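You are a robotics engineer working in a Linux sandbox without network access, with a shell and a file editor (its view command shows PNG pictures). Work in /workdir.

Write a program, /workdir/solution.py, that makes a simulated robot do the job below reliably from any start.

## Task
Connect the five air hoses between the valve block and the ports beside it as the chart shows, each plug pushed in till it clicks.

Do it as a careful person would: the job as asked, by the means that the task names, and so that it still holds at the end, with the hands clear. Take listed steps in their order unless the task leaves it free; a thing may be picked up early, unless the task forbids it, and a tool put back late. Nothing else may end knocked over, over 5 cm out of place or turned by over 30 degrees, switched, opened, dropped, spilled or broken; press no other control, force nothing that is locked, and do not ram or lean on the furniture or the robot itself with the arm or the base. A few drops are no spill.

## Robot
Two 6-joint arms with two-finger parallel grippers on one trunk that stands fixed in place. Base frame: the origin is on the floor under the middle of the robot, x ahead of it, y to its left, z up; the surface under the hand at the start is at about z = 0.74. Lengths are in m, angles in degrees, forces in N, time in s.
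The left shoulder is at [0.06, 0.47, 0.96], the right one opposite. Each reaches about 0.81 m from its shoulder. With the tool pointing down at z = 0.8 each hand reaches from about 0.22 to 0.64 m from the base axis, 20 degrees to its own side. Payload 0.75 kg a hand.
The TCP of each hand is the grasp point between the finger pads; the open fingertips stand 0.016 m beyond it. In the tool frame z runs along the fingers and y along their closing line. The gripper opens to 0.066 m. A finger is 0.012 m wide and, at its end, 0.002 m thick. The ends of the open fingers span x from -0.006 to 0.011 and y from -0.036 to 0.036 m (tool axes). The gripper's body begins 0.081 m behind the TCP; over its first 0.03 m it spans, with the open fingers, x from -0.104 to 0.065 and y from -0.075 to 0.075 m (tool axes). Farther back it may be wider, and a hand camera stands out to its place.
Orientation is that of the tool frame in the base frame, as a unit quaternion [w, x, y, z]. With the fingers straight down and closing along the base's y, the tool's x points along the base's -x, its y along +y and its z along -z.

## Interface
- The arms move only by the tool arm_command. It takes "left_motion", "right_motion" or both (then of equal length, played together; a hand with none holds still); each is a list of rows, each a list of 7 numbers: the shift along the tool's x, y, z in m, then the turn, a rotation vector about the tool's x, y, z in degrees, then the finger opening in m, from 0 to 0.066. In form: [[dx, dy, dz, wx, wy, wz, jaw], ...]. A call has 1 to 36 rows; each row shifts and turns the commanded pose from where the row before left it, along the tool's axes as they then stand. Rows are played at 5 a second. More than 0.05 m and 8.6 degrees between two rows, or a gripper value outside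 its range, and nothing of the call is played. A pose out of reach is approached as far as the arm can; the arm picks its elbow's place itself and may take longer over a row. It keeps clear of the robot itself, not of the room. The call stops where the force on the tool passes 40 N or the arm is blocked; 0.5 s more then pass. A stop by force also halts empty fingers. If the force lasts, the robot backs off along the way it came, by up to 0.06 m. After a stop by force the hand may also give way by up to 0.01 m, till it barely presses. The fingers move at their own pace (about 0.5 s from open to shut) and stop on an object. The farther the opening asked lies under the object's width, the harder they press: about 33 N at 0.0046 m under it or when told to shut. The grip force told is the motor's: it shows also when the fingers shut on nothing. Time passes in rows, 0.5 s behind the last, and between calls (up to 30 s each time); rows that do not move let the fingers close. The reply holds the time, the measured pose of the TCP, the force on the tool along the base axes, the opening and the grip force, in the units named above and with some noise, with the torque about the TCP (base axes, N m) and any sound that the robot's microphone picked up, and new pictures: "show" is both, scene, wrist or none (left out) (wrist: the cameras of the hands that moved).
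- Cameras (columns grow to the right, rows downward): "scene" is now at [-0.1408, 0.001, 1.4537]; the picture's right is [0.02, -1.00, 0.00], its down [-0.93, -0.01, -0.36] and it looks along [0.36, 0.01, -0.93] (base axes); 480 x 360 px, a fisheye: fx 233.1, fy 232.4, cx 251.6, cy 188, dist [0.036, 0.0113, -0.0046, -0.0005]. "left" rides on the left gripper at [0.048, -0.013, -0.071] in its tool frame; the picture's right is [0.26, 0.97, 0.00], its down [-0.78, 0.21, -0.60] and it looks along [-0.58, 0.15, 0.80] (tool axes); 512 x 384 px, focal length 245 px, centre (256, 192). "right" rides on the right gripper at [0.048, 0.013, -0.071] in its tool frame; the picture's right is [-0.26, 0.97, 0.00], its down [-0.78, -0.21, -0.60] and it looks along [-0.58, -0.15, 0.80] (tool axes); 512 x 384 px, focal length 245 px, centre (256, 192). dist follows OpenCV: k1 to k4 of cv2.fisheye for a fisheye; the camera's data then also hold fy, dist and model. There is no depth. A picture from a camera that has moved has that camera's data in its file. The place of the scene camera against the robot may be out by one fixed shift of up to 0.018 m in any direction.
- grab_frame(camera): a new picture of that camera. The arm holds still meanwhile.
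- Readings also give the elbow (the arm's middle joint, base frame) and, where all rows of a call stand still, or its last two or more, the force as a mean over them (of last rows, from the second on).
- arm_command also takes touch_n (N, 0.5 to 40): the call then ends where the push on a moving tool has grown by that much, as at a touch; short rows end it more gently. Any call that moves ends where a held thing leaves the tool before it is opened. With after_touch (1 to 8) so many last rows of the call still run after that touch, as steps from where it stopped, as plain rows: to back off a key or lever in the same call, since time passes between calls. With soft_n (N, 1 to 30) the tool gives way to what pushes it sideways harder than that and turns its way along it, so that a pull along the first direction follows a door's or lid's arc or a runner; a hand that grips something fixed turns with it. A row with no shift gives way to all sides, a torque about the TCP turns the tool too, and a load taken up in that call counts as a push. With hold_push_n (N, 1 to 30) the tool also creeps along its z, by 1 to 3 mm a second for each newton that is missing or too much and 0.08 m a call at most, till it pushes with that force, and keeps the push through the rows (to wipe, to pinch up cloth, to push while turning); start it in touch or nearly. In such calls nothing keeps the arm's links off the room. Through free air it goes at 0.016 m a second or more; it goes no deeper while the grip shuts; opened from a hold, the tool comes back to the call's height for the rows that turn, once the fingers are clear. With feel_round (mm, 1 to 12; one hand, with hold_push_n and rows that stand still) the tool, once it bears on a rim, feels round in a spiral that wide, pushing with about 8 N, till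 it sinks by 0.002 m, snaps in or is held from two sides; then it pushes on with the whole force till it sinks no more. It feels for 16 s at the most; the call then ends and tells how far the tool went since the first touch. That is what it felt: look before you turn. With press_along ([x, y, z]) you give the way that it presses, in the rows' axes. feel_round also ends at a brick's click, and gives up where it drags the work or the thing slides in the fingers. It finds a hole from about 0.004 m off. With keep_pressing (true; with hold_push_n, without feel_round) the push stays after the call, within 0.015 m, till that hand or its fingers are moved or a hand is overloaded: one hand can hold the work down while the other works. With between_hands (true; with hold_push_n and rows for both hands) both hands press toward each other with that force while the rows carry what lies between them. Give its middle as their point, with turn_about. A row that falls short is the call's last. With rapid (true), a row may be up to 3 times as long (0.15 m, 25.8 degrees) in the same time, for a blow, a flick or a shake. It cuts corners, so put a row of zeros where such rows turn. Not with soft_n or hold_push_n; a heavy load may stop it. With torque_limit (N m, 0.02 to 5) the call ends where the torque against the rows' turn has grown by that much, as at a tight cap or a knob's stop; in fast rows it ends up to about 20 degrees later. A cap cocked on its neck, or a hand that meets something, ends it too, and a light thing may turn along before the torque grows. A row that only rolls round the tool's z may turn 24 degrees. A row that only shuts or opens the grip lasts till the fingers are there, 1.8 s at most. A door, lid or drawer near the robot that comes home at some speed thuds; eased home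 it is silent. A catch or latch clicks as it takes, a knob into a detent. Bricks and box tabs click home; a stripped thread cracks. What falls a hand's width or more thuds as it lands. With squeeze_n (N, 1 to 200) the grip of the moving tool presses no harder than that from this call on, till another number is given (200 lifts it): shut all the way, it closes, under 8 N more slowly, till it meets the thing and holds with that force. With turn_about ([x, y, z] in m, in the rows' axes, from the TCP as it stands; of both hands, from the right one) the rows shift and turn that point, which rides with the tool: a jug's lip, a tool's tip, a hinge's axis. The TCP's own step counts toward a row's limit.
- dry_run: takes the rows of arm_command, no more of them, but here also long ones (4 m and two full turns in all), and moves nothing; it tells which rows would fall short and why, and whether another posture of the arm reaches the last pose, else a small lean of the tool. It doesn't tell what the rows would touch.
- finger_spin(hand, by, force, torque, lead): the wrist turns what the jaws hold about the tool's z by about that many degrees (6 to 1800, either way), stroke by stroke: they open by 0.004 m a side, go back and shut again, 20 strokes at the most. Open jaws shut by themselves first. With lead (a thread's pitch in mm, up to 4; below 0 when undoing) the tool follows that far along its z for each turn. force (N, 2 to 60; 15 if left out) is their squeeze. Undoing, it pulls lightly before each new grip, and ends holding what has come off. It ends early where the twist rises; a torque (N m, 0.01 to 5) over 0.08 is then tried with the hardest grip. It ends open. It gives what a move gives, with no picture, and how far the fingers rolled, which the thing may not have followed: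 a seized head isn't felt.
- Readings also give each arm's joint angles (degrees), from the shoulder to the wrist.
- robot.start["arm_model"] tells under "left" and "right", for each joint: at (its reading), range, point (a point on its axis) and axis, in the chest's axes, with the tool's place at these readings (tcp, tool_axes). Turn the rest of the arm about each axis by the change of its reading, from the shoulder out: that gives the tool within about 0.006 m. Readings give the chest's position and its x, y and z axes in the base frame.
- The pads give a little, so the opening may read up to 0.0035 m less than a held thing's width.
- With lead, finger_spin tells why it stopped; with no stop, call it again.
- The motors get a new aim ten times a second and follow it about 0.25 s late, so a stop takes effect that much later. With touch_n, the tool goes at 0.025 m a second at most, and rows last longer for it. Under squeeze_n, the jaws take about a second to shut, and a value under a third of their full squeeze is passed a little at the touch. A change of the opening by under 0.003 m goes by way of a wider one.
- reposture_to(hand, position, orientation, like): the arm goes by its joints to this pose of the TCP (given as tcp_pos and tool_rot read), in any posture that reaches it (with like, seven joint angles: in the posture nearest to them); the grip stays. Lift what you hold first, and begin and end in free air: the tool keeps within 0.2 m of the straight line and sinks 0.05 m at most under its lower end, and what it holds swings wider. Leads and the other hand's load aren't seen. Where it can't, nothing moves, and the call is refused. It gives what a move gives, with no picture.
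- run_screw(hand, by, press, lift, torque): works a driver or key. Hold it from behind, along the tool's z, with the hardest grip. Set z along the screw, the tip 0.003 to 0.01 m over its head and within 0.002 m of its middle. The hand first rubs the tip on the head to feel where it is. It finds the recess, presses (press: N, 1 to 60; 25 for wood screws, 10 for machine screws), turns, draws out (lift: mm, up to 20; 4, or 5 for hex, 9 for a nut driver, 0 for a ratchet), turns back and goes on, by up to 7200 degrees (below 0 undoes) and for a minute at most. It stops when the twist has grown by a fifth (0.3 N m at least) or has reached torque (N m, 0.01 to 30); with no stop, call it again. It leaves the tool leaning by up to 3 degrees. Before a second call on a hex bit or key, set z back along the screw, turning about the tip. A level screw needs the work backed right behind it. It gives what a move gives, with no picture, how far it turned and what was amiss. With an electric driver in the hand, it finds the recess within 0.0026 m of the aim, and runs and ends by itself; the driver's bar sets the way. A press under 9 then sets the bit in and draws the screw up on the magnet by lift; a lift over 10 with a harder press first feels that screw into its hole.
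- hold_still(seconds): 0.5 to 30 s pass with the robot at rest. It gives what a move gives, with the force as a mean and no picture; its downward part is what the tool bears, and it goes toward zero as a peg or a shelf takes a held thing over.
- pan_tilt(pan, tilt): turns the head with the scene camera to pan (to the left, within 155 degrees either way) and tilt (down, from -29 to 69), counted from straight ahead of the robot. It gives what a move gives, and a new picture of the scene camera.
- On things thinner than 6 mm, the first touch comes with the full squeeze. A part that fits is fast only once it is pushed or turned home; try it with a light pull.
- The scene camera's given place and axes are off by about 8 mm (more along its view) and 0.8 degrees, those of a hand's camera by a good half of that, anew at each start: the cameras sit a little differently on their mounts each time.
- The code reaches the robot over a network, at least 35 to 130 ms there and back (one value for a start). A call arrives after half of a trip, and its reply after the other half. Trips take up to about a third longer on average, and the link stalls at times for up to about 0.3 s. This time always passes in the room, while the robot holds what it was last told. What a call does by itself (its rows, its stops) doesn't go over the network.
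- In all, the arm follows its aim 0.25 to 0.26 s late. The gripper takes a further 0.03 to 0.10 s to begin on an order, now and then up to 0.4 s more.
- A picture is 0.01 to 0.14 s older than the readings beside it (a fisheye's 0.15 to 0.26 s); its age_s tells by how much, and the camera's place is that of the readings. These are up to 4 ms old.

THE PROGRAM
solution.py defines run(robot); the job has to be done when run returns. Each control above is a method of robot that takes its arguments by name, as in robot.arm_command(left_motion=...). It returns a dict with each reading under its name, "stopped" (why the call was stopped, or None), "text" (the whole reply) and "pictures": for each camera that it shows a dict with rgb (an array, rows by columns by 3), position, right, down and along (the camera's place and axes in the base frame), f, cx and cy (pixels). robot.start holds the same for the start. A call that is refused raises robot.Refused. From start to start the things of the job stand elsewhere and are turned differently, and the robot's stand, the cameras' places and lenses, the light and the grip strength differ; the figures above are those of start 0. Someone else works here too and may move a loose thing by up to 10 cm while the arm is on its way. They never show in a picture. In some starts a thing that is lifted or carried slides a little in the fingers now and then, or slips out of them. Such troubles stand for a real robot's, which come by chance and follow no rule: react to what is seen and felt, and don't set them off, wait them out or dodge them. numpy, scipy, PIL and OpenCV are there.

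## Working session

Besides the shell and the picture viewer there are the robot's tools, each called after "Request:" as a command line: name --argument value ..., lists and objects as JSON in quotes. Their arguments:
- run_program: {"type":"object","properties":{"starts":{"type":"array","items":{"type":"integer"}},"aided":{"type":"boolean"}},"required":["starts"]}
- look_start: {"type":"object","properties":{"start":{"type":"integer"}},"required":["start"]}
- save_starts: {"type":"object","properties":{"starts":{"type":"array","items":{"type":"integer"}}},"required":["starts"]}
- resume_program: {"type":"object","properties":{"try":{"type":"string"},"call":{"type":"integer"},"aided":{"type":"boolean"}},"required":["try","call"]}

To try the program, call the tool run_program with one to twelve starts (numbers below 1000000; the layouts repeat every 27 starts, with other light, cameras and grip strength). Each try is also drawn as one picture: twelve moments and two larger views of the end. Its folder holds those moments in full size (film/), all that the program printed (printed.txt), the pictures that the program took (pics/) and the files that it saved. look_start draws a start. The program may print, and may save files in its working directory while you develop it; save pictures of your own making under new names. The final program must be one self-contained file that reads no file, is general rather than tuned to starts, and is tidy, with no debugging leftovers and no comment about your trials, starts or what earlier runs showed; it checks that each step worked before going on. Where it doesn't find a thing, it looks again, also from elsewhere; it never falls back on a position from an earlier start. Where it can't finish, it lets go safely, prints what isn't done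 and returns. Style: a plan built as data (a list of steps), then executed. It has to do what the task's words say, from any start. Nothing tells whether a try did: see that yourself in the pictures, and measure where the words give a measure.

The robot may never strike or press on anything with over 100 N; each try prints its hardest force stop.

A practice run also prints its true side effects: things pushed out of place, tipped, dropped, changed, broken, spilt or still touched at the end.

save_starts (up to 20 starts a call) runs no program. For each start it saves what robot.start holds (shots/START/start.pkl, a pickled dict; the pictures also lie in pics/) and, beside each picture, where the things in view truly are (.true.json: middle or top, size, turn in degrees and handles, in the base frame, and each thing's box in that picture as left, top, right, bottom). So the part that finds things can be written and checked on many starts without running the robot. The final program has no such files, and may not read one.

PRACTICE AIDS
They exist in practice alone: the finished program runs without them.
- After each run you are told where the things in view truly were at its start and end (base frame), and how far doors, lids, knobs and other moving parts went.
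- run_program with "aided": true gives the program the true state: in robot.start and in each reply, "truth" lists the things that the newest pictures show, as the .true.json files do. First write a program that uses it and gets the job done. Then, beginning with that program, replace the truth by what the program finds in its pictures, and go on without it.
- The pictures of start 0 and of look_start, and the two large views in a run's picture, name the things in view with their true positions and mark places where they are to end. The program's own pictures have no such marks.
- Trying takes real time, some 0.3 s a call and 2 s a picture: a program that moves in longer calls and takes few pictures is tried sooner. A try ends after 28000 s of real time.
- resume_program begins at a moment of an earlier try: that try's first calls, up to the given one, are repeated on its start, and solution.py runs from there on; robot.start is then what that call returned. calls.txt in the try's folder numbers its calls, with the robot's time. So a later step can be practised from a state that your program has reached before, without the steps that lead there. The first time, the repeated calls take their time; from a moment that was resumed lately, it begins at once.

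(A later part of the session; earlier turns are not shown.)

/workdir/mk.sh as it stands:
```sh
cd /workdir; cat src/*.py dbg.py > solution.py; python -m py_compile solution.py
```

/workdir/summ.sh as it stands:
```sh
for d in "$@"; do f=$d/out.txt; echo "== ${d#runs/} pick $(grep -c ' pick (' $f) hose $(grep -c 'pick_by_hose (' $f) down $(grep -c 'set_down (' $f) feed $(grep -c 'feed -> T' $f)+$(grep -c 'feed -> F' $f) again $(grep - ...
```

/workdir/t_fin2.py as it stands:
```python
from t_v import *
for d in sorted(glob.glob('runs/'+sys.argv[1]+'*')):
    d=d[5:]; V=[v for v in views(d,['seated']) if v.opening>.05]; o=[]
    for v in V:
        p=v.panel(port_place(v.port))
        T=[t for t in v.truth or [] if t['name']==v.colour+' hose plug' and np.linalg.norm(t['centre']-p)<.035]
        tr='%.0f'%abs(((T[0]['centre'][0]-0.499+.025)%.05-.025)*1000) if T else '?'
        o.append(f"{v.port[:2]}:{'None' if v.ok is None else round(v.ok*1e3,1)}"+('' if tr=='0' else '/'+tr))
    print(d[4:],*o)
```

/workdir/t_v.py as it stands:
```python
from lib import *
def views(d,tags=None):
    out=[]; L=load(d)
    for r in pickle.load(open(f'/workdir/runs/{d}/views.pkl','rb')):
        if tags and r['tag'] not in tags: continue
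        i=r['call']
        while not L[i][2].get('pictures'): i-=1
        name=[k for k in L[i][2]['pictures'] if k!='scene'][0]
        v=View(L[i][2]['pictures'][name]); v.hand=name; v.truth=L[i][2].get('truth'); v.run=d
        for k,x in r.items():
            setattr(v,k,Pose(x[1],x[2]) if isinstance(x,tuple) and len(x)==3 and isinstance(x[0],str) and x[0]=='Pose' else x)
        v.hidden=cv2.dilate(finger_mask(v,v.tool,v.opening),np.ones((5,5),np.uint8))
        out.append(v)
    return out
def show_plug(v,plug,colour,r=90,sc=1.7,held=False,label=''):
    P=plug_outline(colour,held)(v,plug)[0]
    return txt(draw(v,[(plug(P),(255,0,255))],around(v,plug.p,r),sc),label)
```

```bash
cd /workdir && sh mk.sh && cp -r src src_027 && cat dbg.py | head -80
```

```text
# ======== development harness
import pickle, contextlib, time, traceback, sys
np.set_printoptions(precision=4, suppress=True, linewidth=170)
class Tap:
    def __init__(s, robot):
        s.r, s.start, s.Refused, s.log, s.truth = robot, robot.start, robot.Refused, [], []
    def __getattr__(s, n):
        def f(**k):
            try: rep = getattr(s.r, n)(**k)
            except s.Refused as e:
                say('! refused', n, e); raise
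            s.log.append((n, k, rep))
            if rep.get('truth'): s.truth = rep['truth']
            if rep.get('stopped') or rep.get('heard') not in (None, 'snap'): say('!', rep.get('heard'), (rep.get('stopped') or '')[11:70], rep.get('stops so far', ''))
            return rep
        return f
VIEWS = []; FEED = []; FP = []; DEPTH = [0]
def say(*a): print('%4d' % len(TAP.log), '  ' * DEPTH[0], *a)
def mm(v): return (np.array(v)*1000).round(1)
def keep(tag, v, **k):
    c = lambda x: ('Pose', x.p, x.R) if isinstance(x, Pose) else x
    VIEWS.append(dict(tag=tag, call=len(TAP.log), pose=c(v.pose), tool=c(v.tool), focal=v.focal, opening=v.opening, q=v.q, **{a: c(b) for a, b in k.items()}))
def short(x):
    if isinstance(x, Pose):
        e = JOB.panel.inv() * x if JOB.panel else x
        return '<%.0f %.0f %.1f h%.0f t%.0f>' % (*(e.p * 1000 + [0, 0, 45]), heading_of(e.R[:, 0]), np.degrees(e.R[2, 0]))
    if isinstance(x, Grasp): return f'G({x.hand.name[0]} f{x.flip} p{x.pitch} l{x.lean} j{x.jaw*1000:.0f} room{JOB.clearance(x.open,x.jaw)*1000:.0f} ease{x.hand.ease(x.open):.0f})'
    if isinstance(x, Hand): return x.name
    if isinstance(x, View): return ''
    if isinstance(x, (list, tuple)): return '(' + ' '.join(short(y) for y in x) + ')'
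    if isinstance(x, dict): return ' '.join(f'{k}:{short(y)}' for k, y in x.items())
    if isinstance(x, (float, np.floating)): return '%.3g' % x
    return str(x)
def truly(colour, p):
    T = [t for t in TAP.truth if t['name'] == colour + ' hose plug']
    if not T: return ''
    t = min(T, key=lambda t: np.linalg.norm(t['centre'] - p.p))
    return f"err{mm(p([.002,0,0]) - t['centre'])} {(heading_of(p.R[:,0]) - t['yaw']) % 180 - 90:.0f} tilt{t.get('tilt')}"
def wrap(cls, name, enter=False, after=None):
    f = getattr(cls, name)
    def g(s, *a, **k):
        if enter: say(name, short(a)); DEPTH[0] += 1
        try: r = f(s, *a, **k)
        except Stuck:
            if name == 'spot_plug': keep('nospot', a[0], colour=a[1], plug=a[2], panel=s.panel, taken=dict(s.taken))
            raise
        finally: DEPTH[0] -= enter
        try: x = after(s, r, *a, **k) if after else short(r)
        except Exception as e: x = 'hook failed %r' % e
        if x and x != 'None': say(name, '->', x)
        return r
    setattr(cls, name, g)
def hooks():
    init = Job.__init__
    def i2(s, r):
        global JOB
        JOB = s; init(s, r)
    Job.__init__ = i2
    view = Hand.view
    def v2(s):
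        global LAST
        LAST = view(s); return LAST
    Hand.view = v2
    G = globals(); MET = {}
    for n in ('track_held', 'track_panel'):
        def t(*a, f=G[n], n=n, **k):
            r = f(*a, **k); MET[n] = round(r[1], 2); return r
        G[n] = t
    def cal(s, r, name):
        h = s.hands[name == 'right']; e = [h.pose_at(q).gap_to(s.panel*t)*[1000,1000,1000,1,1,1] for g, q, t in s.sightings if g is h]
        return f'{name} n{len(e)} panel {s.panel.p} {turn_of(s.panel.R)[2]:.1f} f{h.focal[0]:.1f} mount{mm(h.mount.p)} faults{h.faults[:7].round(1)} max{np.abs(e).max(0).round(1)}'
    def sf(s, r, st, colours):
        keep('survey', LAST, panel=s.panel, station=st, taken=dict(s.taken), found=[(c, q, p.p, p.R) for c, q, p in r])
        return short(st[:2]) + ' ' + ' '.join(f'{c[0]}{q:.2f}{short(p)}' for c, q, p in r)
    def spot(s, r, v, c, ex):
        keep('spot', v, colour=c, plug=r, panel=s.panel, taken=dict(s.taken)); return short(r) + f' crowd{crowding(v, v.masks, set(TINTS) - {c}, r):.2f} ' + truly(c, r)
    def heldtxt(s): return f"held{mm(s.held.p)} p{np.degrees(np.arcsin(s.held.R[2,0])):.0f} met{MET.get('track_held')} open{s.holder.opening}"
    def pick(s, r, c, *a):
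```

Request:
run_program --starts '[115,119,120,121,122,123,124,125]' --aided true

```text
start 115: the program ran to its end; ended at 1507 s after 622 calls; force stops 0; side effects: none; picture: runs/027_start115/film.png
truly, at the start (base frame, m): blue air hose middle [0.498, -0.011, 0.744]; blue hose plug middle [0.516, 0.221, 0.748], turned 175.0 degrees; blue hose plug middle [0.463, -0.241, 0.748], turned 166.0 degrees; white air hose middle [0.487, -0.187, 0.743]; white hose plug middle [0.48, 0.046, 0.748], turned -179.0 degrees; white hose plug middle [0.493, -0.42, 0.748], turned -178.0 degrees; red air hose middle [0.38, -0.133, 0.743]; red hose plug middle [0.374, 0.097, 0.748], turned 174.0 degrees; red hose plug middle [0.384, -0.363, 0.748], turned 173.0 degrees; green air hose middle [0.41, -0.055, 0.744]; green hose plug middle [0.442, 0.173, 0.748], turned 178.0 degrees; green hose plug middle [0.337, -0.273, 0.748], turned 165.0 degrees; yellow air hose middle [0.294, -0.167, 0.743]; yellow hose plug middle [0.279, 0.066, 0.748], turned -176.0 degrees; yellow hose plug middle [0.31, -0.399, 0.748], turned -176.0 degrees
truly, at the end (base frame, m): blue air hose middle [0.387, 0.034, 0.761]; blue hose plug middle [0.499, 0.145, 0.785], turned 90.0 degrees; white air hose middle [0.408, -0.173, 0.766]; white hose plug middle [0.499, -0.03, 0.785], turned 84.0 degrees; white hose plug middle [0.499, -0.295, 0.785], turned -89.0 degrees; red air hose middle [0.403, -0.071, 0.761]; red hose plug middle [0.499, 0.055, 0.785], turned 90.0 degrees; green air hose middle [0.384, -0.294, 0.759]; green hose plug middle [0.499, -0.36, 0.785], turned -90.0 degrees; yellow air hose middle [0.394, -0.295, 0.764]; yellow hose plug middle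 [0.499, -0.425, 0.785], turned -90.0 degrees; five-cup stack middle [0.52, 0.53, 0.773], turned -115.0 degrees; red-banded pack middle [0.307, -0.674, 0.765], turned 0.0 degrees; blue-banded pack middle [0.392, -0.674, 0.765], turned 0.0 degrees; stiff clear sleeve middle [0.64, 0.495, 0.819], turned -90.0 degrees; yellow-banded pack middle [0.477, -0.674, 0.765], turned 0.0 degrees

start 119: the program ran to its end; ended at 1368 s after 568 calls; force stops 0; side effects: none; picture: runs/027_start119/film.png
truly, at the start (base frame, m): blue air hose middle [0.456, 0.044, 0.743]; blue hose plug middle [0.469, 0.276, 0.748], turned 176.0 degrees; blue hose plug middle [0.44, -0.188, 0.748], turned 171.0 degrees; white air hose middle [0.45, -0.181, 0.744]; white hose plug middle [0.411, 0.047, 0.748], turned -178.0 degrees; white hose plug middle [0.497, -0.409, 0.748], turned -170.0 degrees; red air hose middle [0.434, -0.062, 0.745]; red hose plug middle [0.498, 0.157, 0.748], turned 180.0 degrees; red hose plug middle [0.34, -0.275, 0.748], turned 158.0 degrees; green air hose middle [0.374, -0.211, 0.743]; green hose plug middle [0.338, 0.019, 0.748], turned -173.0 degrees; green hose plug middle [0.41, -0.441, 0.748], turned -172.0 degrees; yellow air hose middle [0.374, -0.079, 0.743]; yellow hose plug middle [0.338, 0.15, 0.748], turned -168.0 degrees; yellow hose plug middle [0.431, -0.304, 0.748], turned -165.0 degrees; blue-banded pack middle [0.392, -0.624, 0.765], turned 0.0 degrees
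truly, at the end (base frame, m): blue air hose middle [0.403, 0.073, 0.763]; blue hose plug middle [0.499, 0.195, 0.785], turned 90.0 degrees; blue hose plug middle [0.499, -0.025, 0.785], turned -90.0 degrees; white air hose middle [0.403, -0.102, 0.759]; white hose plug middle [0.499, 0.02, 0.785], turned 90.0 degrees; red air hose middle [0.401, -0.03, 0.762]; red hose plug middle [0.499, 0.105, 0.785], turned 91.0 degrees; red hose plug middle [0.498, -0.07, 0.785], turned -88.0 degrees; green air hose middle [0.383, -0.223, 0.76]; green hose plug middle [0.499, -0.31, 0.785], turned -90.0 degrees; yellow air hose middle [0.394, -0.246, 0.762]; yellow hose plug middle [0.499, -0.115, 0.785], turned 90.0 degrees; yellow hose plug middle [0.499, -0.375, 0.785], turned -90.0 degrees; red-banded pack middle [0.307, -0.624, 0.765], turned 0.0 degrees; blue-banded pack middle [0.392, -0.624, 0.765], turned 0.0 degrees; five-cup stack middle [0.52, 0.58, 0.773], turned -115.0 degrees

start 120: the program ran to its end; ended at 1074 s after 476 calls; force stops 0; side effects: none; picture: runs/027_start120/film.png
truly, at the start (base frame, m): blue air hose middle [0.468, -0.008, 0.744]; blue hose plug middle [0.512, 0.22, 0.748], turned 170.0 degrees; blue hose plug middle [0.4, -0.23, 0.748], turned 158.0 degrees; white air hose middle [0.454, -0.204, 0.744]; white hose plug middle [0.486, 0.027, 0.748], turned 171.0 degrees; white hose plug middle [0.426, -0.435, 0.748], turned 175.0 degrees; red air hose middle [0.469, -0.126, 0.743]; red hose plug middle [0.471, 0.106, 0.748], turned 176.0 degrees; red hose plug middle [0.49, -0.357, 0.748], turned -172.0 degrees; green air hose middle [0.316, -0.2, 0.743]; green hose plug middle [0.337, 0.032, 0.748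], turned 175.0 degrees; green hose plug middle [0.296, -0.432, 0.748], turned 175.0 degrees; yellow air hose middle [0.294, -0.052, 0.743]; yellow hose plug middle [0.307, 0.18, 0.748], turned 177.0 degrees; yellow hose plug middle [0.281, -0.285, 0.748], turned 177.0 degrees
truly, at the end (base frame, m): blue air hose middle [0.387, 0.031, 0.763]; blue hose plug middle [0.499, 0.145, 0.785], turned 91.0 degrees; blue hose plug middle [0.499, -0.075, 0.785], turned -90.0 degrees; white air hose middle [0.396, -0.161, 0.759]; white hose plug middle [0.499, -0.03, 0.785], turned 89.0 degrees; white hose plug middle [0.499, -0.295, 0.785], turned -90.0 degrees; red air hose middle [0.382, -0.036, 0.761]; red hose plug middle [0.499, 0.055, 0.785], turned 90.0 degrees; red hose plug middle [0.499, -0.12, 0.785], turned -90.0 degrees; green air hose middle [0.383, -0.276, 0.759]; green hose plug middle [0.499, -0.36, 0.785], turned -90.0 degrees; yellow air hose middle [0.393, -0.295, 0.764]; yellow hose plug middle [0.499, -0.425, 0.785], turned -90.0 degrees; red-banded pack middle [0.307, -0.674, 0.765], turned 0.0 degrees; blue-banded pack middle [0.392, -0.674, 0.765], turned 0.0 degrees; stiff clear sleeve middle [0.64, 0.495, 0.819], turned -90.0 degrees

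start 121: the program ran to its end; ended at 1667 s after 715 calls; force stops 1, the hardest at 40 N; side effects: none; picture: runs/027_start121/film.png
truly, at the start (base frame, m): blue air hose middle [0.489, -0.082, 0.743]; blue hose plug middle [0.485, 0.151, 0.748], turned -178.0 degrees; blue hose plug middle [0.493, -0.315, 0.748], turned -179.0 degrees; white air hose middle [0.409, 0.027, 0.743]; white hose plug middle [0.417, 0.258, 0.748], turned -180.0 degrees; white hose plug middle [0.359, -0.197, 0.748], turned 157.0 degrees; red air hose middle [0.369, 0.006, 0.743]; red hose plug middle [0.359, 0.239, 0.748], turned -178.0 degrees; red hose plug middle [0.377, -0.227, 0.748], turned -177.0 degrees; green air hose middle [0.427, -0.177, 0.743]; green hose plug middle [0.466, 0.052, 0.748], turned 175.0 degrees; green hose plug middle [0.372, -0.404, 0.748], turned 166.0 degrees; yellow air hose middle [0.284, 0.028, 0.743]; yellow hose plug middle [0.278, 0.261, 0.748], turned -179.0 degrees; yellow hose plug middle [0.289, -0.205, 0.748], turned -179.0 degrees; air line chart middle [0.741, -0.144, 0.923], turned -71.0 degrees
truly, at the end (base frame, m): blue air hose middle [0.388, 0.136, 0.76]; blue hose plug middle [0.499, 0.245, 0.785], turned 90.0 degrees; blue hose plug middle [0.499, 0.025, 0.785], turned -90.0 degrees; white air hose middle [0.396, -0.059, 0.76]; white hose plug middle [0.499, 0.07, 0.785], turned 90.0 degrees; red air hose middle [0.397, 0.034, 0.758]; red hose plug middle [0.499, 0.155, 0.785], turned 90.0 degrees; red hose plug middle [0.499, -0.02, 0.784], turned -90.0 degrees; green air hose middle [0.448, -0.158, 0.77]; yellow air hose middle [0.395, -0.194, 0.761]; yellow hose plug middle [0.499,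 -0.065, 0.785], turned 90.0 degrees; yellow hose plug middle [0.499, -0.325, 0.785], turned -90.0 degrees; red-banded pack middle [0.307, -0.574, 0.765], turned 0.0 degrees; blue-banded pack middle [0.392, -0.575, 0.765], turned 0.0 degrees; yellow-banded pack middle [0.477, -0.574, 0.765], turned 0.0 degrees; five-cup stack middle [0.52, 0.63, 0.773], turned -115.0 degrees

start 122: the program ran to its end; ended at 1039 s after 484 calls; force stops 0; side effects: none; picture: runs/027_start122/film.png
truly, at the start (base frame, m): blue air hose middle [0.476, 0.071, 0.743]; blue hose plug middle [0.48, 0.304, 0.748], turned 179.0 degrees; blue hose plug middle [0.471, -0.162, 0.748], turned 179.0 degrees; white air hose middle [0.377, -0.048, 0.743]; white hose plug middle [0.392, 0.184, 0.748], turned 177.0 degrees; white hose plug middle [0.363, -0.281, 0.748], turned 176.0 degrees; red air hose middle [0.438, -0.068, 0.743]; red hose plug middle [0.465, 0.164, 0.748], turned 172.0 degrees; red hose plug middle [0.408, -0.298, 0.748], turned 172.0 degrees; green air hose middle [0.314, -0.065, 0.743]; green hose plug middle [0.34, 0.166, 0.748], turned 174.0 degrees; green hose plug middle [0.288, -0.297, 0.748], turned 174.0 degrees; yellow air hose middle [0.311, 0.088, 0.743]; yellow hose plug middle [0.345, 0.318, 0.748], turned 172.0 degrees; yellow hose plug middle [0.277, -0.143, 0.748], turned 172.0 degrees
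truly, at the end (base frame, m): blue air hose middle [0.388, 0.181, 0.761]; blue hose plug middle [0.499, 0.295, 0.785], turned 90.0 degrees; blue hose plug middle [0.499, 0.075, 0.785], turned -90.0 degrees; white air hose middle [0.396, -0.014, 0.759]; white hose plug middle [0.499, 0.12, 0.785], turned 90.0 degrees; red air hose middle [0.382, 0.115, 0.761]; red hose plug middle [0.499, 0.205, 0.785], turned 90.0 degrees; red hose plug middle [0.499, 0.03, 0.785], turned -90.0 degrees; green air hose middle [0.383, -0.128, 0.76]; green hose plug middle [0.499, -0.06, 0.785], turned 89.0 degrees; yellow air hose middle [0.393, -0.146, 0.765]; yellow hose plug middle [0.499, -0.015, 0.785], turned 90.0 degrees; yellow hose plug middle [0.499, -0.275, 0.785], turned -90.0 degrees; red-banded pack middle [0.307, -0.524, 0.765], turned 0.0 degrees; blue-banded pack middle [0.392, -0.524, 0.765], turned 0.0 degrees; yellow-banded pack middle [0.477, -0.524, 0.765], turned 0.0 degrees

start 123: the program ran to its end; ended at 1034 s after 464 calls; force stops 0; side effects: none; picture: runs/027_start123/film.png
truly, at the start (base frame, m): blue air hose middle [0.454, 0.042, 0.743]; blue hose plug middle [0.473, -0.185, 0.748], turned 173.0 degrees; white air hose middle [0.443, -0.049, 0.744]; white hose plug middle [0.481, 0.18, 0.748], turned 168.0 degrees; white hose plug middle [0.422, -0.281, 0.748], turned 172.0 degrees; red air hose middle [0.368, 0.066, 0.743]; red hose plug middle [0.386, 0.299, 0.748], turned 175.0 degrees; red hose plug middle [0.349, -0.166, 0.748], turned 175.0 degrees; green air hose middle [0.382, -0.044, 0.743]; green hose plug middle [0.389, 0.189, 0.748], turned 178.0 degrees; green hose plug middle [0.375, -0.277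, 0.748], turned 178.0 degrees; yellow air hose middle [0.321, 0.098, 0.743]; yellow hose plug middle [0.346, 0.329, 0.748], turned 174.0 degrees; yellow hose plug middle [0.296, -0.134, 0.748], turned 174.0 degrees
truly, at the end (base frame, m): blue air hose middle [0.392, 0.122, 0.76]; blue hose plug middle [0.499, 0.025, 0.785], turned -90.0 degrees; white air hose middle [0.394, -0.065, 0.765]; white hose plug middle [0.499, 0.07, 0.785], turned 90.0 degrees; white hose plug middle [0.499, -0.195, 0.785], turned -90.0 degrees; red air hose middle [0.456, -0.002, 0.779]; red hose plug middle [0.499, 0.154, 0.785], turned -89.0 degrees; red hose plug middle [0.499, -0.02, 0.785], turned -90.0 degrees; green air hose middle [0.388, -0.173, 0.761]; green hose plug middle [0.499, -0.11, 0.785], turned 89.0 degrees; green hose plug middle [0.499, -0.26, 0.785], turned -90.0 degrees; yellow air hose middle [0.393, -0.193, 0.763]; yellow hose plug middle [0.499, -0.065, 0.785], turned 90.0 degrees; yellow hose plug middle [0.499, -0.325, 0.785], turned -90.0 degrees; red-banded pack middle [0.307, -0.574, 0.765], turned 0.0 degrees; blue-banded pack middle [0.392, -0.574, 0.765], turned 0.0 degrees

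start 124: the program ran to its end; ended at 1052 s after 477 calls; force stops 0; side effects: none; picture: runs/027_start124/film.png
truly, at the start (base frame, m): blue air hose middle [0.477, 0.029, 0.745]; blue hose plug middle [0.491, 0.261, 0.748], turned 176.0 degrees; blue hose plug middle [0.475, -0.204, 0.748], turned 179.0 degrees; white air hose middle [0.434, -0.06, 0.743]; white hose plug middle [0.462, 0.163, 0.748], turned 156.0 degrees; white hose plug middle [0.453, -0.29, 0.748], turned 179.0 degrees; red air hose middle [0.359, 0.085, 0.743]; red hose plug middle [0.34, 0.318, 0.748], turned -175.0 degrees; red hose plug middle [0.378, -0.147, 0.748], turned -175.0 degrees; green air hose middle [0.343, -0.033, 0.743]; green hose plug middle [0.319, 0.199, 0.748], turned -174.0 degrees; green hose plug middle [0.368, -0.264, 0.748], turned -174.0 degrees; yellow air hose middle [0.282, 0.076, 0.743]; yellow hose plug middle [0.299, 0.308, 0.748], turned 176.0 degrees; yellow hose plug middle [0.264, -0.156, 0.748], turned 176.0 degrees
truly, at the end (base frame, m): blue air hose middle [0.387, 0.186, 0.763]; blue hose plug middle [0.499, 0.295, 0.785], turned 90.0 degrees; blue hose plug middle [0.499, 0.075, 0.785], turned -89.0 degrees; white air hose middle [0.395, -0.011, 0.759]; white hose plug middle [0.499, 0.12, 0.785], turned 90.0 degrees; red air hose middle [0.383, 0.104, 0.762]; red hose plug middle [0.499, 0.205, 0.785], turned 90.0 degrees; red hose plug middle [0.499, 0.03, 0.785], turned -90.0 degrees; green air hose middle [0.381, -0.137, 0.76]; green hose plug middle [0.499, -0.06, 0.785], turned 90.0 degrees; yellow air hose middle [0.393, -0.145, 0.765]; yellow hose plug middle [0.499, -0.015, 0.785], turned 90.0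 degrees; yellow hose plug middle [0.499, -0.275, 0.785], turned -90.0 degrees; red-banded pack middle [0.307, -0.524, 0.765], turned 0.0 degrees; blue-banded pack middle [0.392, -0.524, 0.765], turned 0.0 degrees; yellow-banded pack middle [0.477, -0.524, 0.765], turned 0.0 degrees

start 125: the program ran to its end; ended at 1392 s after 626 calls; force stops 0; side effects: none; picture: runs/027_start125/film.png
truly, at the start (base frame, m): blue air hose middle [0.492, 0.17, 0.743]; blue hose plug middle [0.504, 0.403, 0.748], turned 176.0 degrees; blue hose plug middle [0.491, -0.063, 0.748], turned -178.0 degrees; white air hose middle [0.475, -0.043, 0.744]; white hose plug middle [0.501, 0.188, 0.748], turned 175.0 degrees; white hose plug middle [0.453, -0.275, 0.748], turned 175.0 degrees; red air hose middle [0.433, 0.06, 0.743]; red hose plug middle [0.465, 0.286, 0.748], turned -179.0 degrees; red hose plug middle [0.335, -0.147, 0.748], turned 146.0 degrees; green air hose middle [0.361, 0.1, 0.743]; green hose plug middle [0.384, 0.332, 0.748], turned 176.0 degrees; green hose plug middle [0.31, -0.125, 0.748], turned 159.0 degrees; yellow air hose middle [0.274, 0.183, 0.743]; yellow hose plug middle [0.265, 0.416, 0.748], turned -178.0 degrees; yellow hose plug middle [0.283, -0.05, 0.748], turned -178.0 degrees
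truly, at the end (base frame, m): blue air hose middle [0.387, 0.24, 0.761]; blue hose plug middle [0.499, 0.125, 0.785], turned -90.0 degrees; white air hose middle [0.411, 0.017, 0.758]; white hose plug middle [0.499, 0.17, 0.785], turned 90.0 degrees; white hose plug middle [0.499, -0.095, 0.785], turned -85.0 degrees; red air hose middle [0.404, 0.17, 0.762]; red hose plug middle [0.499, 0.08, 0.785], turned -90.0 degrees; green air hose middle [0.383, -0.087, 0.759]; green hose plug middle [0.499, -0.01, 0.785], turned 91.0 degrees; yellow air hose middle [0.393, -0.097, 0.763]; yellow hose plug middle [0.499, 0.035, 0.784], turned 89.0 degrees; red-banded pack middle [0.307, -0.474, 0.765], turned 0.0 degrees; blue-banded pack middle [0.392, -0.474, 0.765], turned 0.0 degrees; yellow-banded pack middle [0.477, -0.474, 0.765], turned 0.0 degrees; green-banded pack middle [0.562, -0.474, 0.765], turned 0.0 degrees; order carton left bottom flap middle [0.335, -0.71, 0.749], turned to 0.0 degrees (shut 90.0, open 0.0)
truly, parts that move: order carton left bottom flap turns from 90 (shut) to 0 (open) degrees: 0 at the start, 0 to 0 on the way, 0 at the end
```

```bash
cd /workdir && sh summ.sh runs/027_*; python t_fin2.py 027
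```

```text
== 027_start115 pick 24 hose 8 down 8 feed 10+0 again 0 real 2063 cpu 170
      3  something is in the fingers' way
      1  the blue plug is no longer where it was seen
      1  the fingers do not hold the thing
      1  the yellow plug is no longer where it was seen
== 027_start119 pick 18 hose 6 down 7 feed 10+0 again 0 real 1976 cpu 148
      1  something is in the fingers' way
== 027_start120 pick 16 hose 4 down 4 feed 10+0 again 0 real 1463 cpu 107
      1  the fingers do not hold the thing
      1  the red plug is no longer where it was seen
== 027_start121 pick 26 hose 8 down 14 feed 10+1 again 0 real 2342 cpu 179
      1  the fingers do not hold the thing
      1  the right arm was stopped: the force on the tool passed i
== 027_start122 pick 16 hose 1 down 6 feed 10+0 again 0 real 1466 cpu 110
== 027_start123 pick 15 hose 2 down 4 feed 10+0 again 0 real 1535 cpu 111
      1  the white plug is no longer where it was seen
== 027_start124 pick 15 hose 1 down 5 feed 10+0 again 0 real 1437 cpu 113
== 027_start125 pick 20 hose 4 down 9 feed 10+0 again 1 real 2000 cpu 164
      1  the left arm was stopped: the held thing left the tool; th
start115 FO:0.0 2:-0.8 BA:-0.1 3:-0.7 SU:-0.0 1:0.4 BL:-0.7 5:-0.8 EJ:-0.3 4:-0.9 FO:0.0 BA:-0.2 1:0.4 2:-0.7 3:-0.5 4:-0.3 4:-0.9 5:-0.8 SU:0.3 BL:-0.2 EJ:-0.2
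start119 FO:-0.0 2:-1.1 BA:-0.2 3:-0.4 1:0.5 1:0.3 SU:0.1 BL:-0.8 5:-0.7 EJ:0.1 4:-0.2 FO:-0.4 BA:0.1 1:0.1 2:-0.7 3:0.3/1 3:-0.2/1 3:-0.0/1 4:-0.2 5:-0.8 SU:0.3 BL:-0.7 EJ:0.0
start120 FO:-0.4 2:-0.8 BA:-0.3 3:-0.6 1:0.0 SU:-0.1 BL:-0.7 5:-0.7 EJ:-0.3 4:-1.0 FO:-0.4 BA:-0.4 1:0.1 2:-0.6 3:-0.7 4:-0.5 5:-0.8 SU:-0.4 BL:-0.3 EJ:-0.8
start121 FO:-0.4 2:-0.9 3:-1.0 BA:-0.2 SU:0.2 1:-0.0 5:-0.8 BL:-0.7 EJ:-0.2 4:-1.1 FO:0.1 BA:0.2 1:0.0 2:-0.6 3:-0.4 3:-0.4 3:-0.3 4:-1.1 5:-0.7 SU:0.1 BL:-0.7 EJ:-0.3
start122 FO:-0.0 2:-0.7 BA:-0.2 3:-0.5 SU:-0.1 1:-0.4 BL:-0.5 5:-0.6 EJ:0.0 4:-0.6 FO:-0.2 BA:0.0 1:-0.4 2:-0.5 3:-0.5 4:-0.4 5:-0.8 SU:-0.3 BL:-0.3 EJ:-0.6
start123 FO:-0.2 2:-0.9 3:-0.8 BA:-0.3 SU:-0.1 1:-0.2 BL:-0.8 5:-0.6 EJ:-0.1 4:-0.6 FO:-0.1 BA:0.1 1:-0.2 2:-1.1 3:-0.9 4:-0.4 5:-0.8 SU:0.1 BL:-0.6 EJ:-0.6
start124 FO:-0.4 2:-0.8 3:-0.4 BA:-0.3 1:-0.0 SU:0.1 BL:-0.5 5:-0.6 EJ:-0.1 4:-0.1 FO:-0.3 BA:-0.3 1:-0.2 2:-0.8 3:-0.3 4:-0.3 5:-0.7 SU:-0.0 BL:-0.7 EJ:-0.0
start125 FO:0.4 2:-1.0 BA:0.3 3:-0.7 1:-0.1 SU:-0.2 BL:-1.0 5:-1.7 EJ:0.8/1 EJ:0.9/1 EJ:0.6/1 EJ:-0.3 4:0.1 FO:0.3 BA:0.2 1:-0.1 2:-0.8 3:-0.7 4:0.2 5:-1.5 SU:-0.2 BL:-0.7 EJ:-0.1
```

```bash
cd /workdir && grep -n -B14 -A6 "force on the tool passed" runs/027_start121/out.txt | cut -c1-220 | head -70
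```

```text
194- 372  search_from -> (-0.2 0.31) g0.89<-218 186 8.6 h114 t-0>
195- 374  search_from -> (-0.2 0) g0.76<-219 187 7.9 h116 t1> g0.63<-109 -159 7.5 h-124 t-0> g0.57<-150 77 8.3 h-41 t1>
196- 375  search_from -> (-0.2 -0.32) 
197- 375  pick (green <-108 -156 7.6 h-123 t1> (BLOW -1))
198- 375    choose -> (True G(r f0 p22 l-8 j29 room4 ease2))
199- 376    spot_plug -> <-110 -155 10.6 h-117 t0> crowd0.16 err[-2.9  3.8 -0.8] 3 tilt90
200- 376    choose -> (False G(r f0 p22 l-8 j29 room10 ease6))
201- 376    is_covered -> COVERED
202- 376    pick_by_hose (green <-110 -155 10.6 h-117 t0>)
203- 378      choose -> (<-89 -112 6.0 h75 t0>)
204- 378      choose -> (False G(r f0 p0 l0 j19 room13 ease19))
205- 379      spot_hose -> <-91 -111 6.0 h75 t0>
206- 379      choose -> (False G(r f0 p0 l0 j19 room14 ease19))
207- 381      go -> False off[-0.4  0.3  3.7] 0 F[-9.4 -8.1  8.9] open0.0196
208: 382      ! None row 2 (right hand): the force on the tool passed its limit  1, the hardest at 40 N
209:  trouble: the right arm was stopped in row 2 (right hand): the force on the tool passed its limit at 40 N (the readings are from after the stop); the commanded pose is now the measured one
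210- 382  let_go ()
211- 386  search_from -> (-0.2 0.155) g0.76<-219 188 7.5 h117 t0>
212- 388  search_from -> (-0.2 -0.16) g0.63<-108 -157 7.8 h-120 t-0> g0.66<-54 -46 7.7 h39 t0>
213- 390  search_from -> (-0.2 0.31) g0.88<-218 186 8.2 h114 t0>
214- 392  search_from -> (-0.2 0) g0.76<-218 187 8.0 h116 t0> g0.67<-109 -160 7.7 h-117 t-1>
215- 393  search_from -> (-0.2 -0.32) 
```

View /workdir/runs/027_start123/film.png

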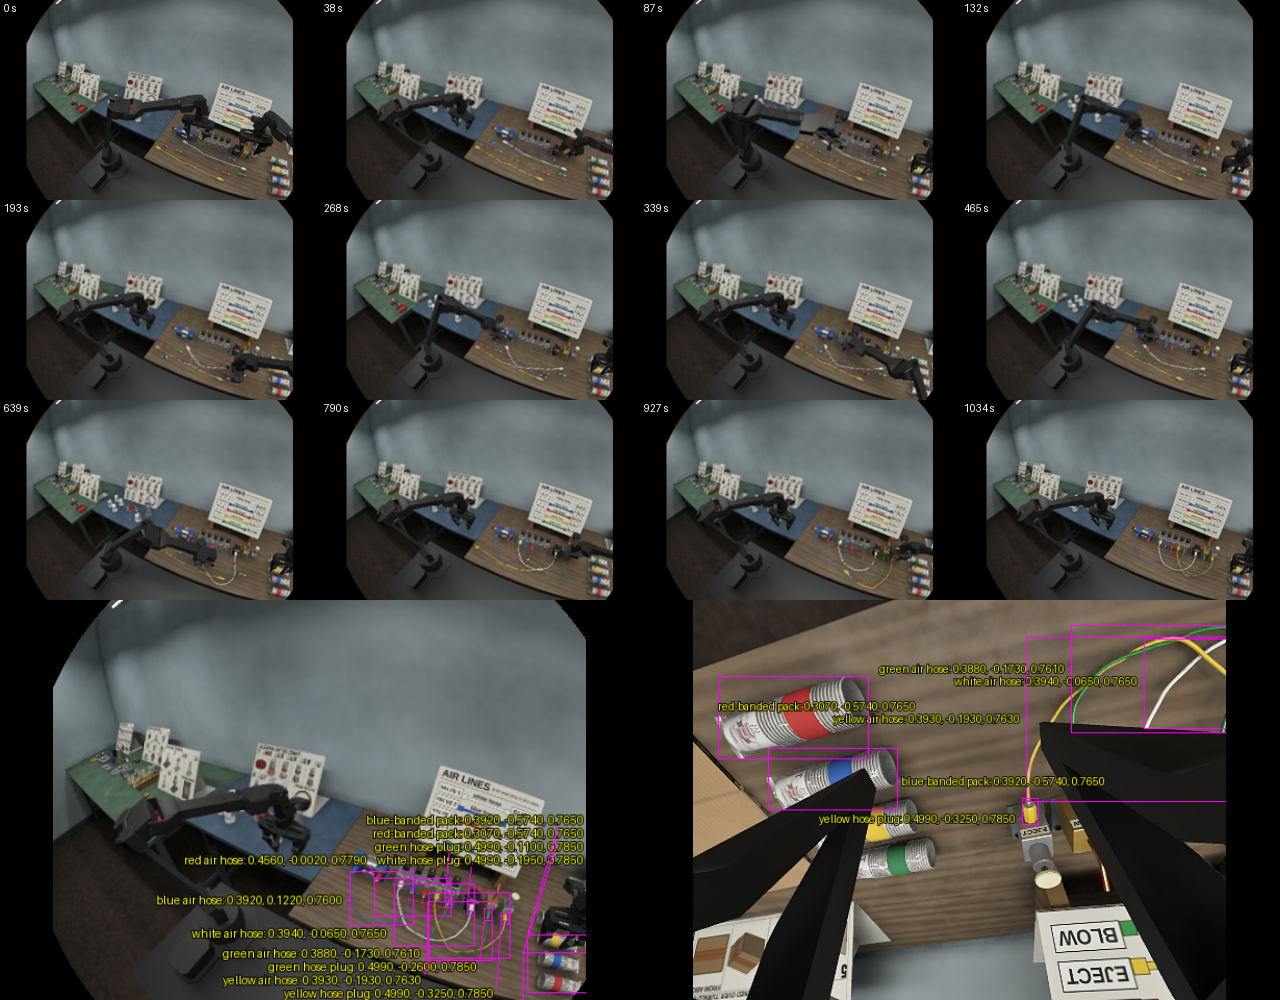

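```bash
cd /workdir && cat t_sheet.py; ls runs/027_start123/pics | tail -24
```

```text
import sys,glob,cv2,numpy as np,os
d,spec=sys.argv[1:3]; W=int(sys.argv[3]) if len(sys.argv)>3 else 256
F={int(os.path.basename(f).split('_')[0]):f for f in sorted(glob.glob(f'runs/{d}/pics/*.png')) if 'scene' not in f}
K=sorted(F); ids=[]
for s in spec.split(','):
    if ':' in s:
        a,b,*c=map(int,s.split(':')); ids+=[k for k in K if a<=k<=b][::c[0] if c else 1]
    else: ids.append(min(K,key=lambda k:abs(k-int(s))))
n=1800//W; ims=[]
for k in ids:
    im=cv2.resize(cv2.imread(F[k])[::-1,::-1],(W,W*3//4),interpolation=cv2.INTER_AREA); cv2.putText(im,os.path.basename(F[k])[:-4],(3,14),0,.5,(0,255,255),1); ims.append(im)
ims+=[0*ims[0]]*(-len(ims)%n)
cv2.imwrite('v/a.png',np.vstack([np.hstack(ims[i:i+n]) for i in range(0,len(ims),n)])); print(K[-1],len(K),len(ids))
485_right.json
485_right.png
505_right.json
505_right.png
507_left.json
507_left.png
508_left.json
508_left.png
509_left.json
509_left.png
510_left.json
510_left.png
512_right.json
512_right.png
513_right.json
513_right.png
514_right.json
514_right.png
515_right.json
515_right.png
516_right.json
516_right.png
518_right.json
518_right.png
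```

```bash
cd /workdir && python t_sheet.py 027_start123 507:518 360
```

```text
518 149 10
```

View /workdir/v/a.png

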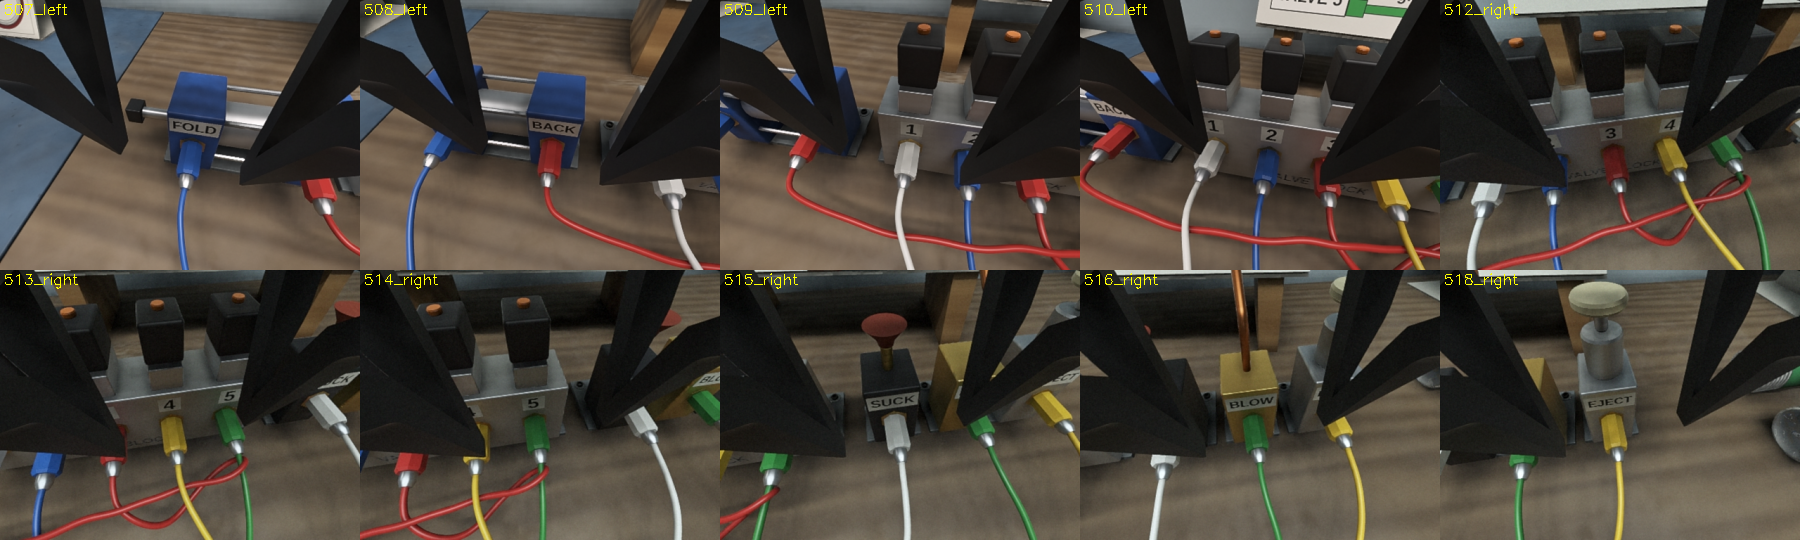

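```bash
cd /workdir && cat t_calls.py; python t_calls.py 027_start121 379 384 2>&1 | cut -c1-260; cat src/f_hand.py
```

```text
from util import *
import sys
d,h,a,b=sys.argv[1],sys.argv[2],int(sys.argv[3]),int(sys.argv[4]); L=load(d)
for i in range(a,b+1):
    n,k,r=L[i]; m=k.get(h+'_motion')
    print(i,n[:3],len(m) if m else '',(np.array(r[h+'_tcp_pos'])*1000).round(1),r[h+'_contact_force'],r[h+'_opening'],r[h+'_grasp_force'],r.get('heard') or '',(r['stopped'] or '')[:60])
Traceback (most recent call last):
  File "/workdir/t_calls.py", line 3, in <module>
    d,h,a,b=sys.argv[1],sys.argv[2],int(sys.argv[3]),int(sys.argv[4]); L=load(d)
                                                         ~~~~~~~~^^^
IndexError: list index out of range


# ---------------------------------------------------------------- a hand

WIDE = 0.066
FINGERS_DOWN = np.diag([-1.0, 1.0, -1.0])
# Spread of an arm's faults: six joint zeros, the wrist's sag, the tool's and the shoulder's place.
FAULT_SPREAD = np.r_[1, 1, 1, 3, 3, 3, 5, np.full(3, 0.002), np.full(3, 0.002)]
# Degrees by which the joints trail their aims: by friction alone, and for each metre that the hand is held out.
FRICTION_LAG = np.array([0.14, 0, 0.1, 0.14, 0.14, 0.14])
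LOADED_FRICTION_LAG, SAG = np.array([0, 1.55, 1.1, 0, 0, 0]), np.array([0, 2.4, 1.2, 0, 0, 0])
# N m for each degree that a joint is kept from its aim.
STIFFNESS = np.array([1.3, 4.6, 3.9, 1.3, 2.5, 0.3])


class Stuck(Exception):
    """A step could not be done as planned."""


def attitude(yaw=0.0, pitch=0.0, lean=0.0):
    """Tool axes: the fingers point down and `pitch` toward the heading `yaw`, leaning about that heading."""
    return turn(Z * yaw) @ turn(X * lean) @ turn(Y * -pitch) @ FINGERS_DOWN


class Hand:
    """An arm with its gripper and camera. Poses are true ones: readings corrected by the known faults."""

    def __init__(self, robot, name):
        start = robot.start
        self.robot, self.name, self.side = robot, name, 1 if name == "left" else -1
        self.arm = Kinematics(start["arm_model"][name], Pose(start["chest position"]))
        self.faults = np.zeros(len(FAULT_SPREAD))
        self.note(start)
        self.aim, self.adrift, self.jaw = self.read, True, WIDE
        self.drag, self.trim, self.push = np.zeros(6), np.zeros(6), np.zeros(3)
        view = View(start["pictures"][name])
        self.stated_mount = self.mount = self.read.inv() * view.pose
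        self.focal, self.finger_views = view.focal, []
        self.rest = Pose([0.30, 0.38 * self.side, TABLE + 0.24], attitude())

    def note(self, reply):
        w, x, y, z = reply[f"{self.name}_tool_rot"]
        self.read = Pose(reply[f"{self.name}_tcp_pos"], Rotation.from_quat([x, y, z, w]).as_matrix())
        self.q = self.arm.refine(np.array(reply[f"{self.name}_joint angles"])[self.arm.used], self.read)
        self.force = np.array(reply[f"{self.name}_contact_force"])
        self.opening, self.squeeze = reply[f"{self.name}_opening"], reply[f"{self.name}_grasp_force"]
        self.clicked = any(sound in str(reply.get("heard")) for sound in ("snap", "click"))
        self.reply = reply

    def joint_faults(self, q):
        tool, jacobian = self.arm.forward(q)
        lever = np.degrees(jacobian[2]) + np.cross(jacobian[3:].T, tool.R @ Z * -0.12)[:, 2]
        return self.faults[:6] + self.faults[6] * lever * [0, 0, 0, 1, 1, 0]

    def pose_at(self, q):
        return Pose(self.faults[10:]) * self.arm.forward(q + self.joint_faults(q))[0] * Pose(self.faults[7:10])

    @property
    def pose(self):
        return self.pose_at(self.q)

    def posture(self, pose):
        return self.arm.posture(pose.shifted(-self.faults[10:] - pose.R @ self.faults[7:10]))

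    def joints_for(self, pose):
        """Joint readings at which the tool truly has this pose."""
        q = self.posture(pose)
        if q is None:
            raise Stuck(f"the {self.name} arm cannot reach {np.round(pose.p, 3)}")
        return q - self.joint_faults(q - self.faults[:6])

    def ease(self, pose):
        """Degrees by which a pose keeps clear of a stretched arm, a straight wrist and the joints' ends."""
        q = self.posture(pose)
        if q is None:
            return -90.0
        q -= self.faults[:6]
        ends = np.minimum(q - self.arm.range[:, 0], self.arm.range[:, 1] - q).min()
        return min((q[2] - 20) / 2, q[4] - 8, (130 - abs(q[3])) / 3, ends - 6)

    def toward(self, near, place):
        """Joint readings with the wrist of `near` that bring the tool to a place, or as close as the arm reaches."""
        target = self.arm.forward(near)[0].shifted(place - self.pose_at(near).p)
        inward = unit((self.arm.points[1] - place) * [1, 1, 0])
        for short in np.arange(0, 0.1, 0.005):
            q = self.arm.refine(near, target.shifted(inward * short), joints=3)
            if q[2] > 16 and q[1] < self.arm.range[1, 1] - 2:
                break
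        return q

    def route(self, q, pose, via=(), pace=1.0):
        """Joint readings on the way to a pose. The tool runs straight from point to point, and the
        wrist turns evenly: between the first and the last point of `via`, if there are several."""
        goal = self.joints_for(pose)
        corners = np.array([self.pose_at(q).p, *via, pose.p])
        lengths = np.linalg.norm(np.diff(corners, axis=0), axis=1) + 1e-6
        shares = lengths * ([0, *np.ones(len(via) - 1), 0] if len(via) > 1 else 1)
        marks = np.r_[0, np.cumsum(shares)] / shares.sum()
        path = [q]
        for leg, length in enumerate(lengths):
            swing = np.abs(goal - q).max() * (marks[leg + 1] - marks[leg])
            for along in np.linspace(0, 1, int(max(length / 0.035, swing / 7.5) / pace) + 2)[1:]:
                wrist = (q + (goal - q) * np.interp(along, (0, 1), marks[leg:leg + 2]))[3:]
                place = corners[leg] + (corners[leg + 1] - corners[leg]) * along
                path.append(self.toward(np.r_[path[-1][:3], wrist], place))
        return np.array(path[:-1] + [goal])

    def play(self, aims, rest=0, **options):
        """Sends a series of aims (in the robot's own reckoning) as rows. Tells why they were stopped."""
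        rows = []
        for aim in aims:
            gap = self.aim.gap_to(aim)
            count = int(max(np.linalg.norm(gap[:3]) / 0.048, np.linalg.norm(gap[3:]) / 8.4)) + 1
            for _ in range(count):
                after = self.aim.moved(gap / count)
                step, self.aim = self.aim.inv() * after, after
                rows.append([*step.p.tolist(), *turn_of(step.R).tolist(), self.jaw])
        rows += [[0.0] * 6 + [self.jaw]] * rest
        show = options.pop("show", "none")
        for first in range(0, len(rows), 36):
            motion = {f"{self.name}_motion": rows[first:first + 36]}
            self.note(self.robot.arm_command(**motion, **options, show=show if first + 36 >= len(rows) else "none"))
            if self.reply["stopped"] or "out of reach" in self.reply["text"]:
                self.adrift = True
                return self.reply["stopped"] or "sent out of reach"
        return None

    def aim_for(self, q):
        """The aim that brings the joints to q, against weight and friction, and gives the wanted push."""
        levers = np.degrees(self.arm.forward(q)[1][:3])
        friction = self.drag * (FRICTION_LAG + LOADED_FRICTION_LAG * np.abs(levers[2]))
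        return self.arm.forward(q + SAG * levers[2] + friction + self.trim + self.push @ levers / STIFFNESS)[0]

    def anchor(self):
        """Sets the robot's aim, which a stop leaves unknown, so that the tool stays where it is."""
        self.drag, self.push = np.zeros(6), np.zeros(3)
        self.aim, self.adrift = self.aim_for(self.q), False
        x, y, z, w = Rotation.from_matrix(self.aim.R).as_quat()
        try:
            self.note(self.robot.reposture_to(hand=self.name, position=self.aim.p.tolist(), orientation=[w, x, y, z],
                                              like=list(self.reply[f"{self.name}_joint angles"])))
        except self.robot.Refused:
            self.aim, self.adrift = self.read, True

    def go(self, pose, via=(), jaw=None, pace=1.0, rest=1, touch=None, push=0.0, free=True, look=False):
        """Moves to a pose and ends there with a push. Moves that end in `free` air trim the aim.

        With `look` it returns the camera's view; with `touch`, whether that force ended the move."""
        if self.adrift:
            self.anchor()
        path, aims = self.route(self.q, pose, via, pace), []
        self.jaw = self.jaw if jaw is None else float(jaw)
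        for left, before, q in zip(range(len(path) - 1, 0, -1), path, path[1:]):
            self.drag = np.clip(self.drag + (q - before) / 0.08, -1, 1)
            self.trim *= np.exp(-np.abs(q - before) / 12)
            self.push += (push - self.push) / left
            aims.append(self.aim_for(q))
        if touch:
            return bool(self.play(aims, rest, touch_n=touch))
        stopped = self.play(aims, rest + look, show="wrist" if look else "none")
        if stopped:
            raise Stuck(f"the {self.name} arm was {stopped}")
        if free:
            self.trim = np.clip(self.trim + 0.6 * np.clip(path[-1] - self.q, -0.4, 0.4), -0.7, 0.7)
        return self.view() if look else None

    def settle(self, pose, within, across):
        """Corrects till the fingertips are where the pose wants them, as seen along `across`."""
        for _ in range(5):
            if np.linalg.norm(np.cross(pose(Z * 0.012) - self.pose(Z * 0.012), across)) < within:
                break
            self.go(pose)

    def grip(self, jaw):
        """Opens or shuts the fingers; once more if a stop has halted them."""
        self.jaw = float(jaw)
        if self.play([], rest=4):
            self.play([], rest=4)

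    def view(self):
        """The hand camera's latest picture."""
        view = View(self.reply["pictures"][self.name])
        view.q, view.opening = self.q, self.opening
        return self.place(view)

    def place(self, view):
        """Gives a view the camera's pose and lens as they are now known, and masks the fingers."""
        view.tool = self.pose_at(view.q)
        view.pose, view.focal = view.tool * self.mount, self.focal
        view.hidden = cv2.dilate(finger_mask(view, view.tool, view.opening), np.ones((5, 5), np.uint8))
        return view
```

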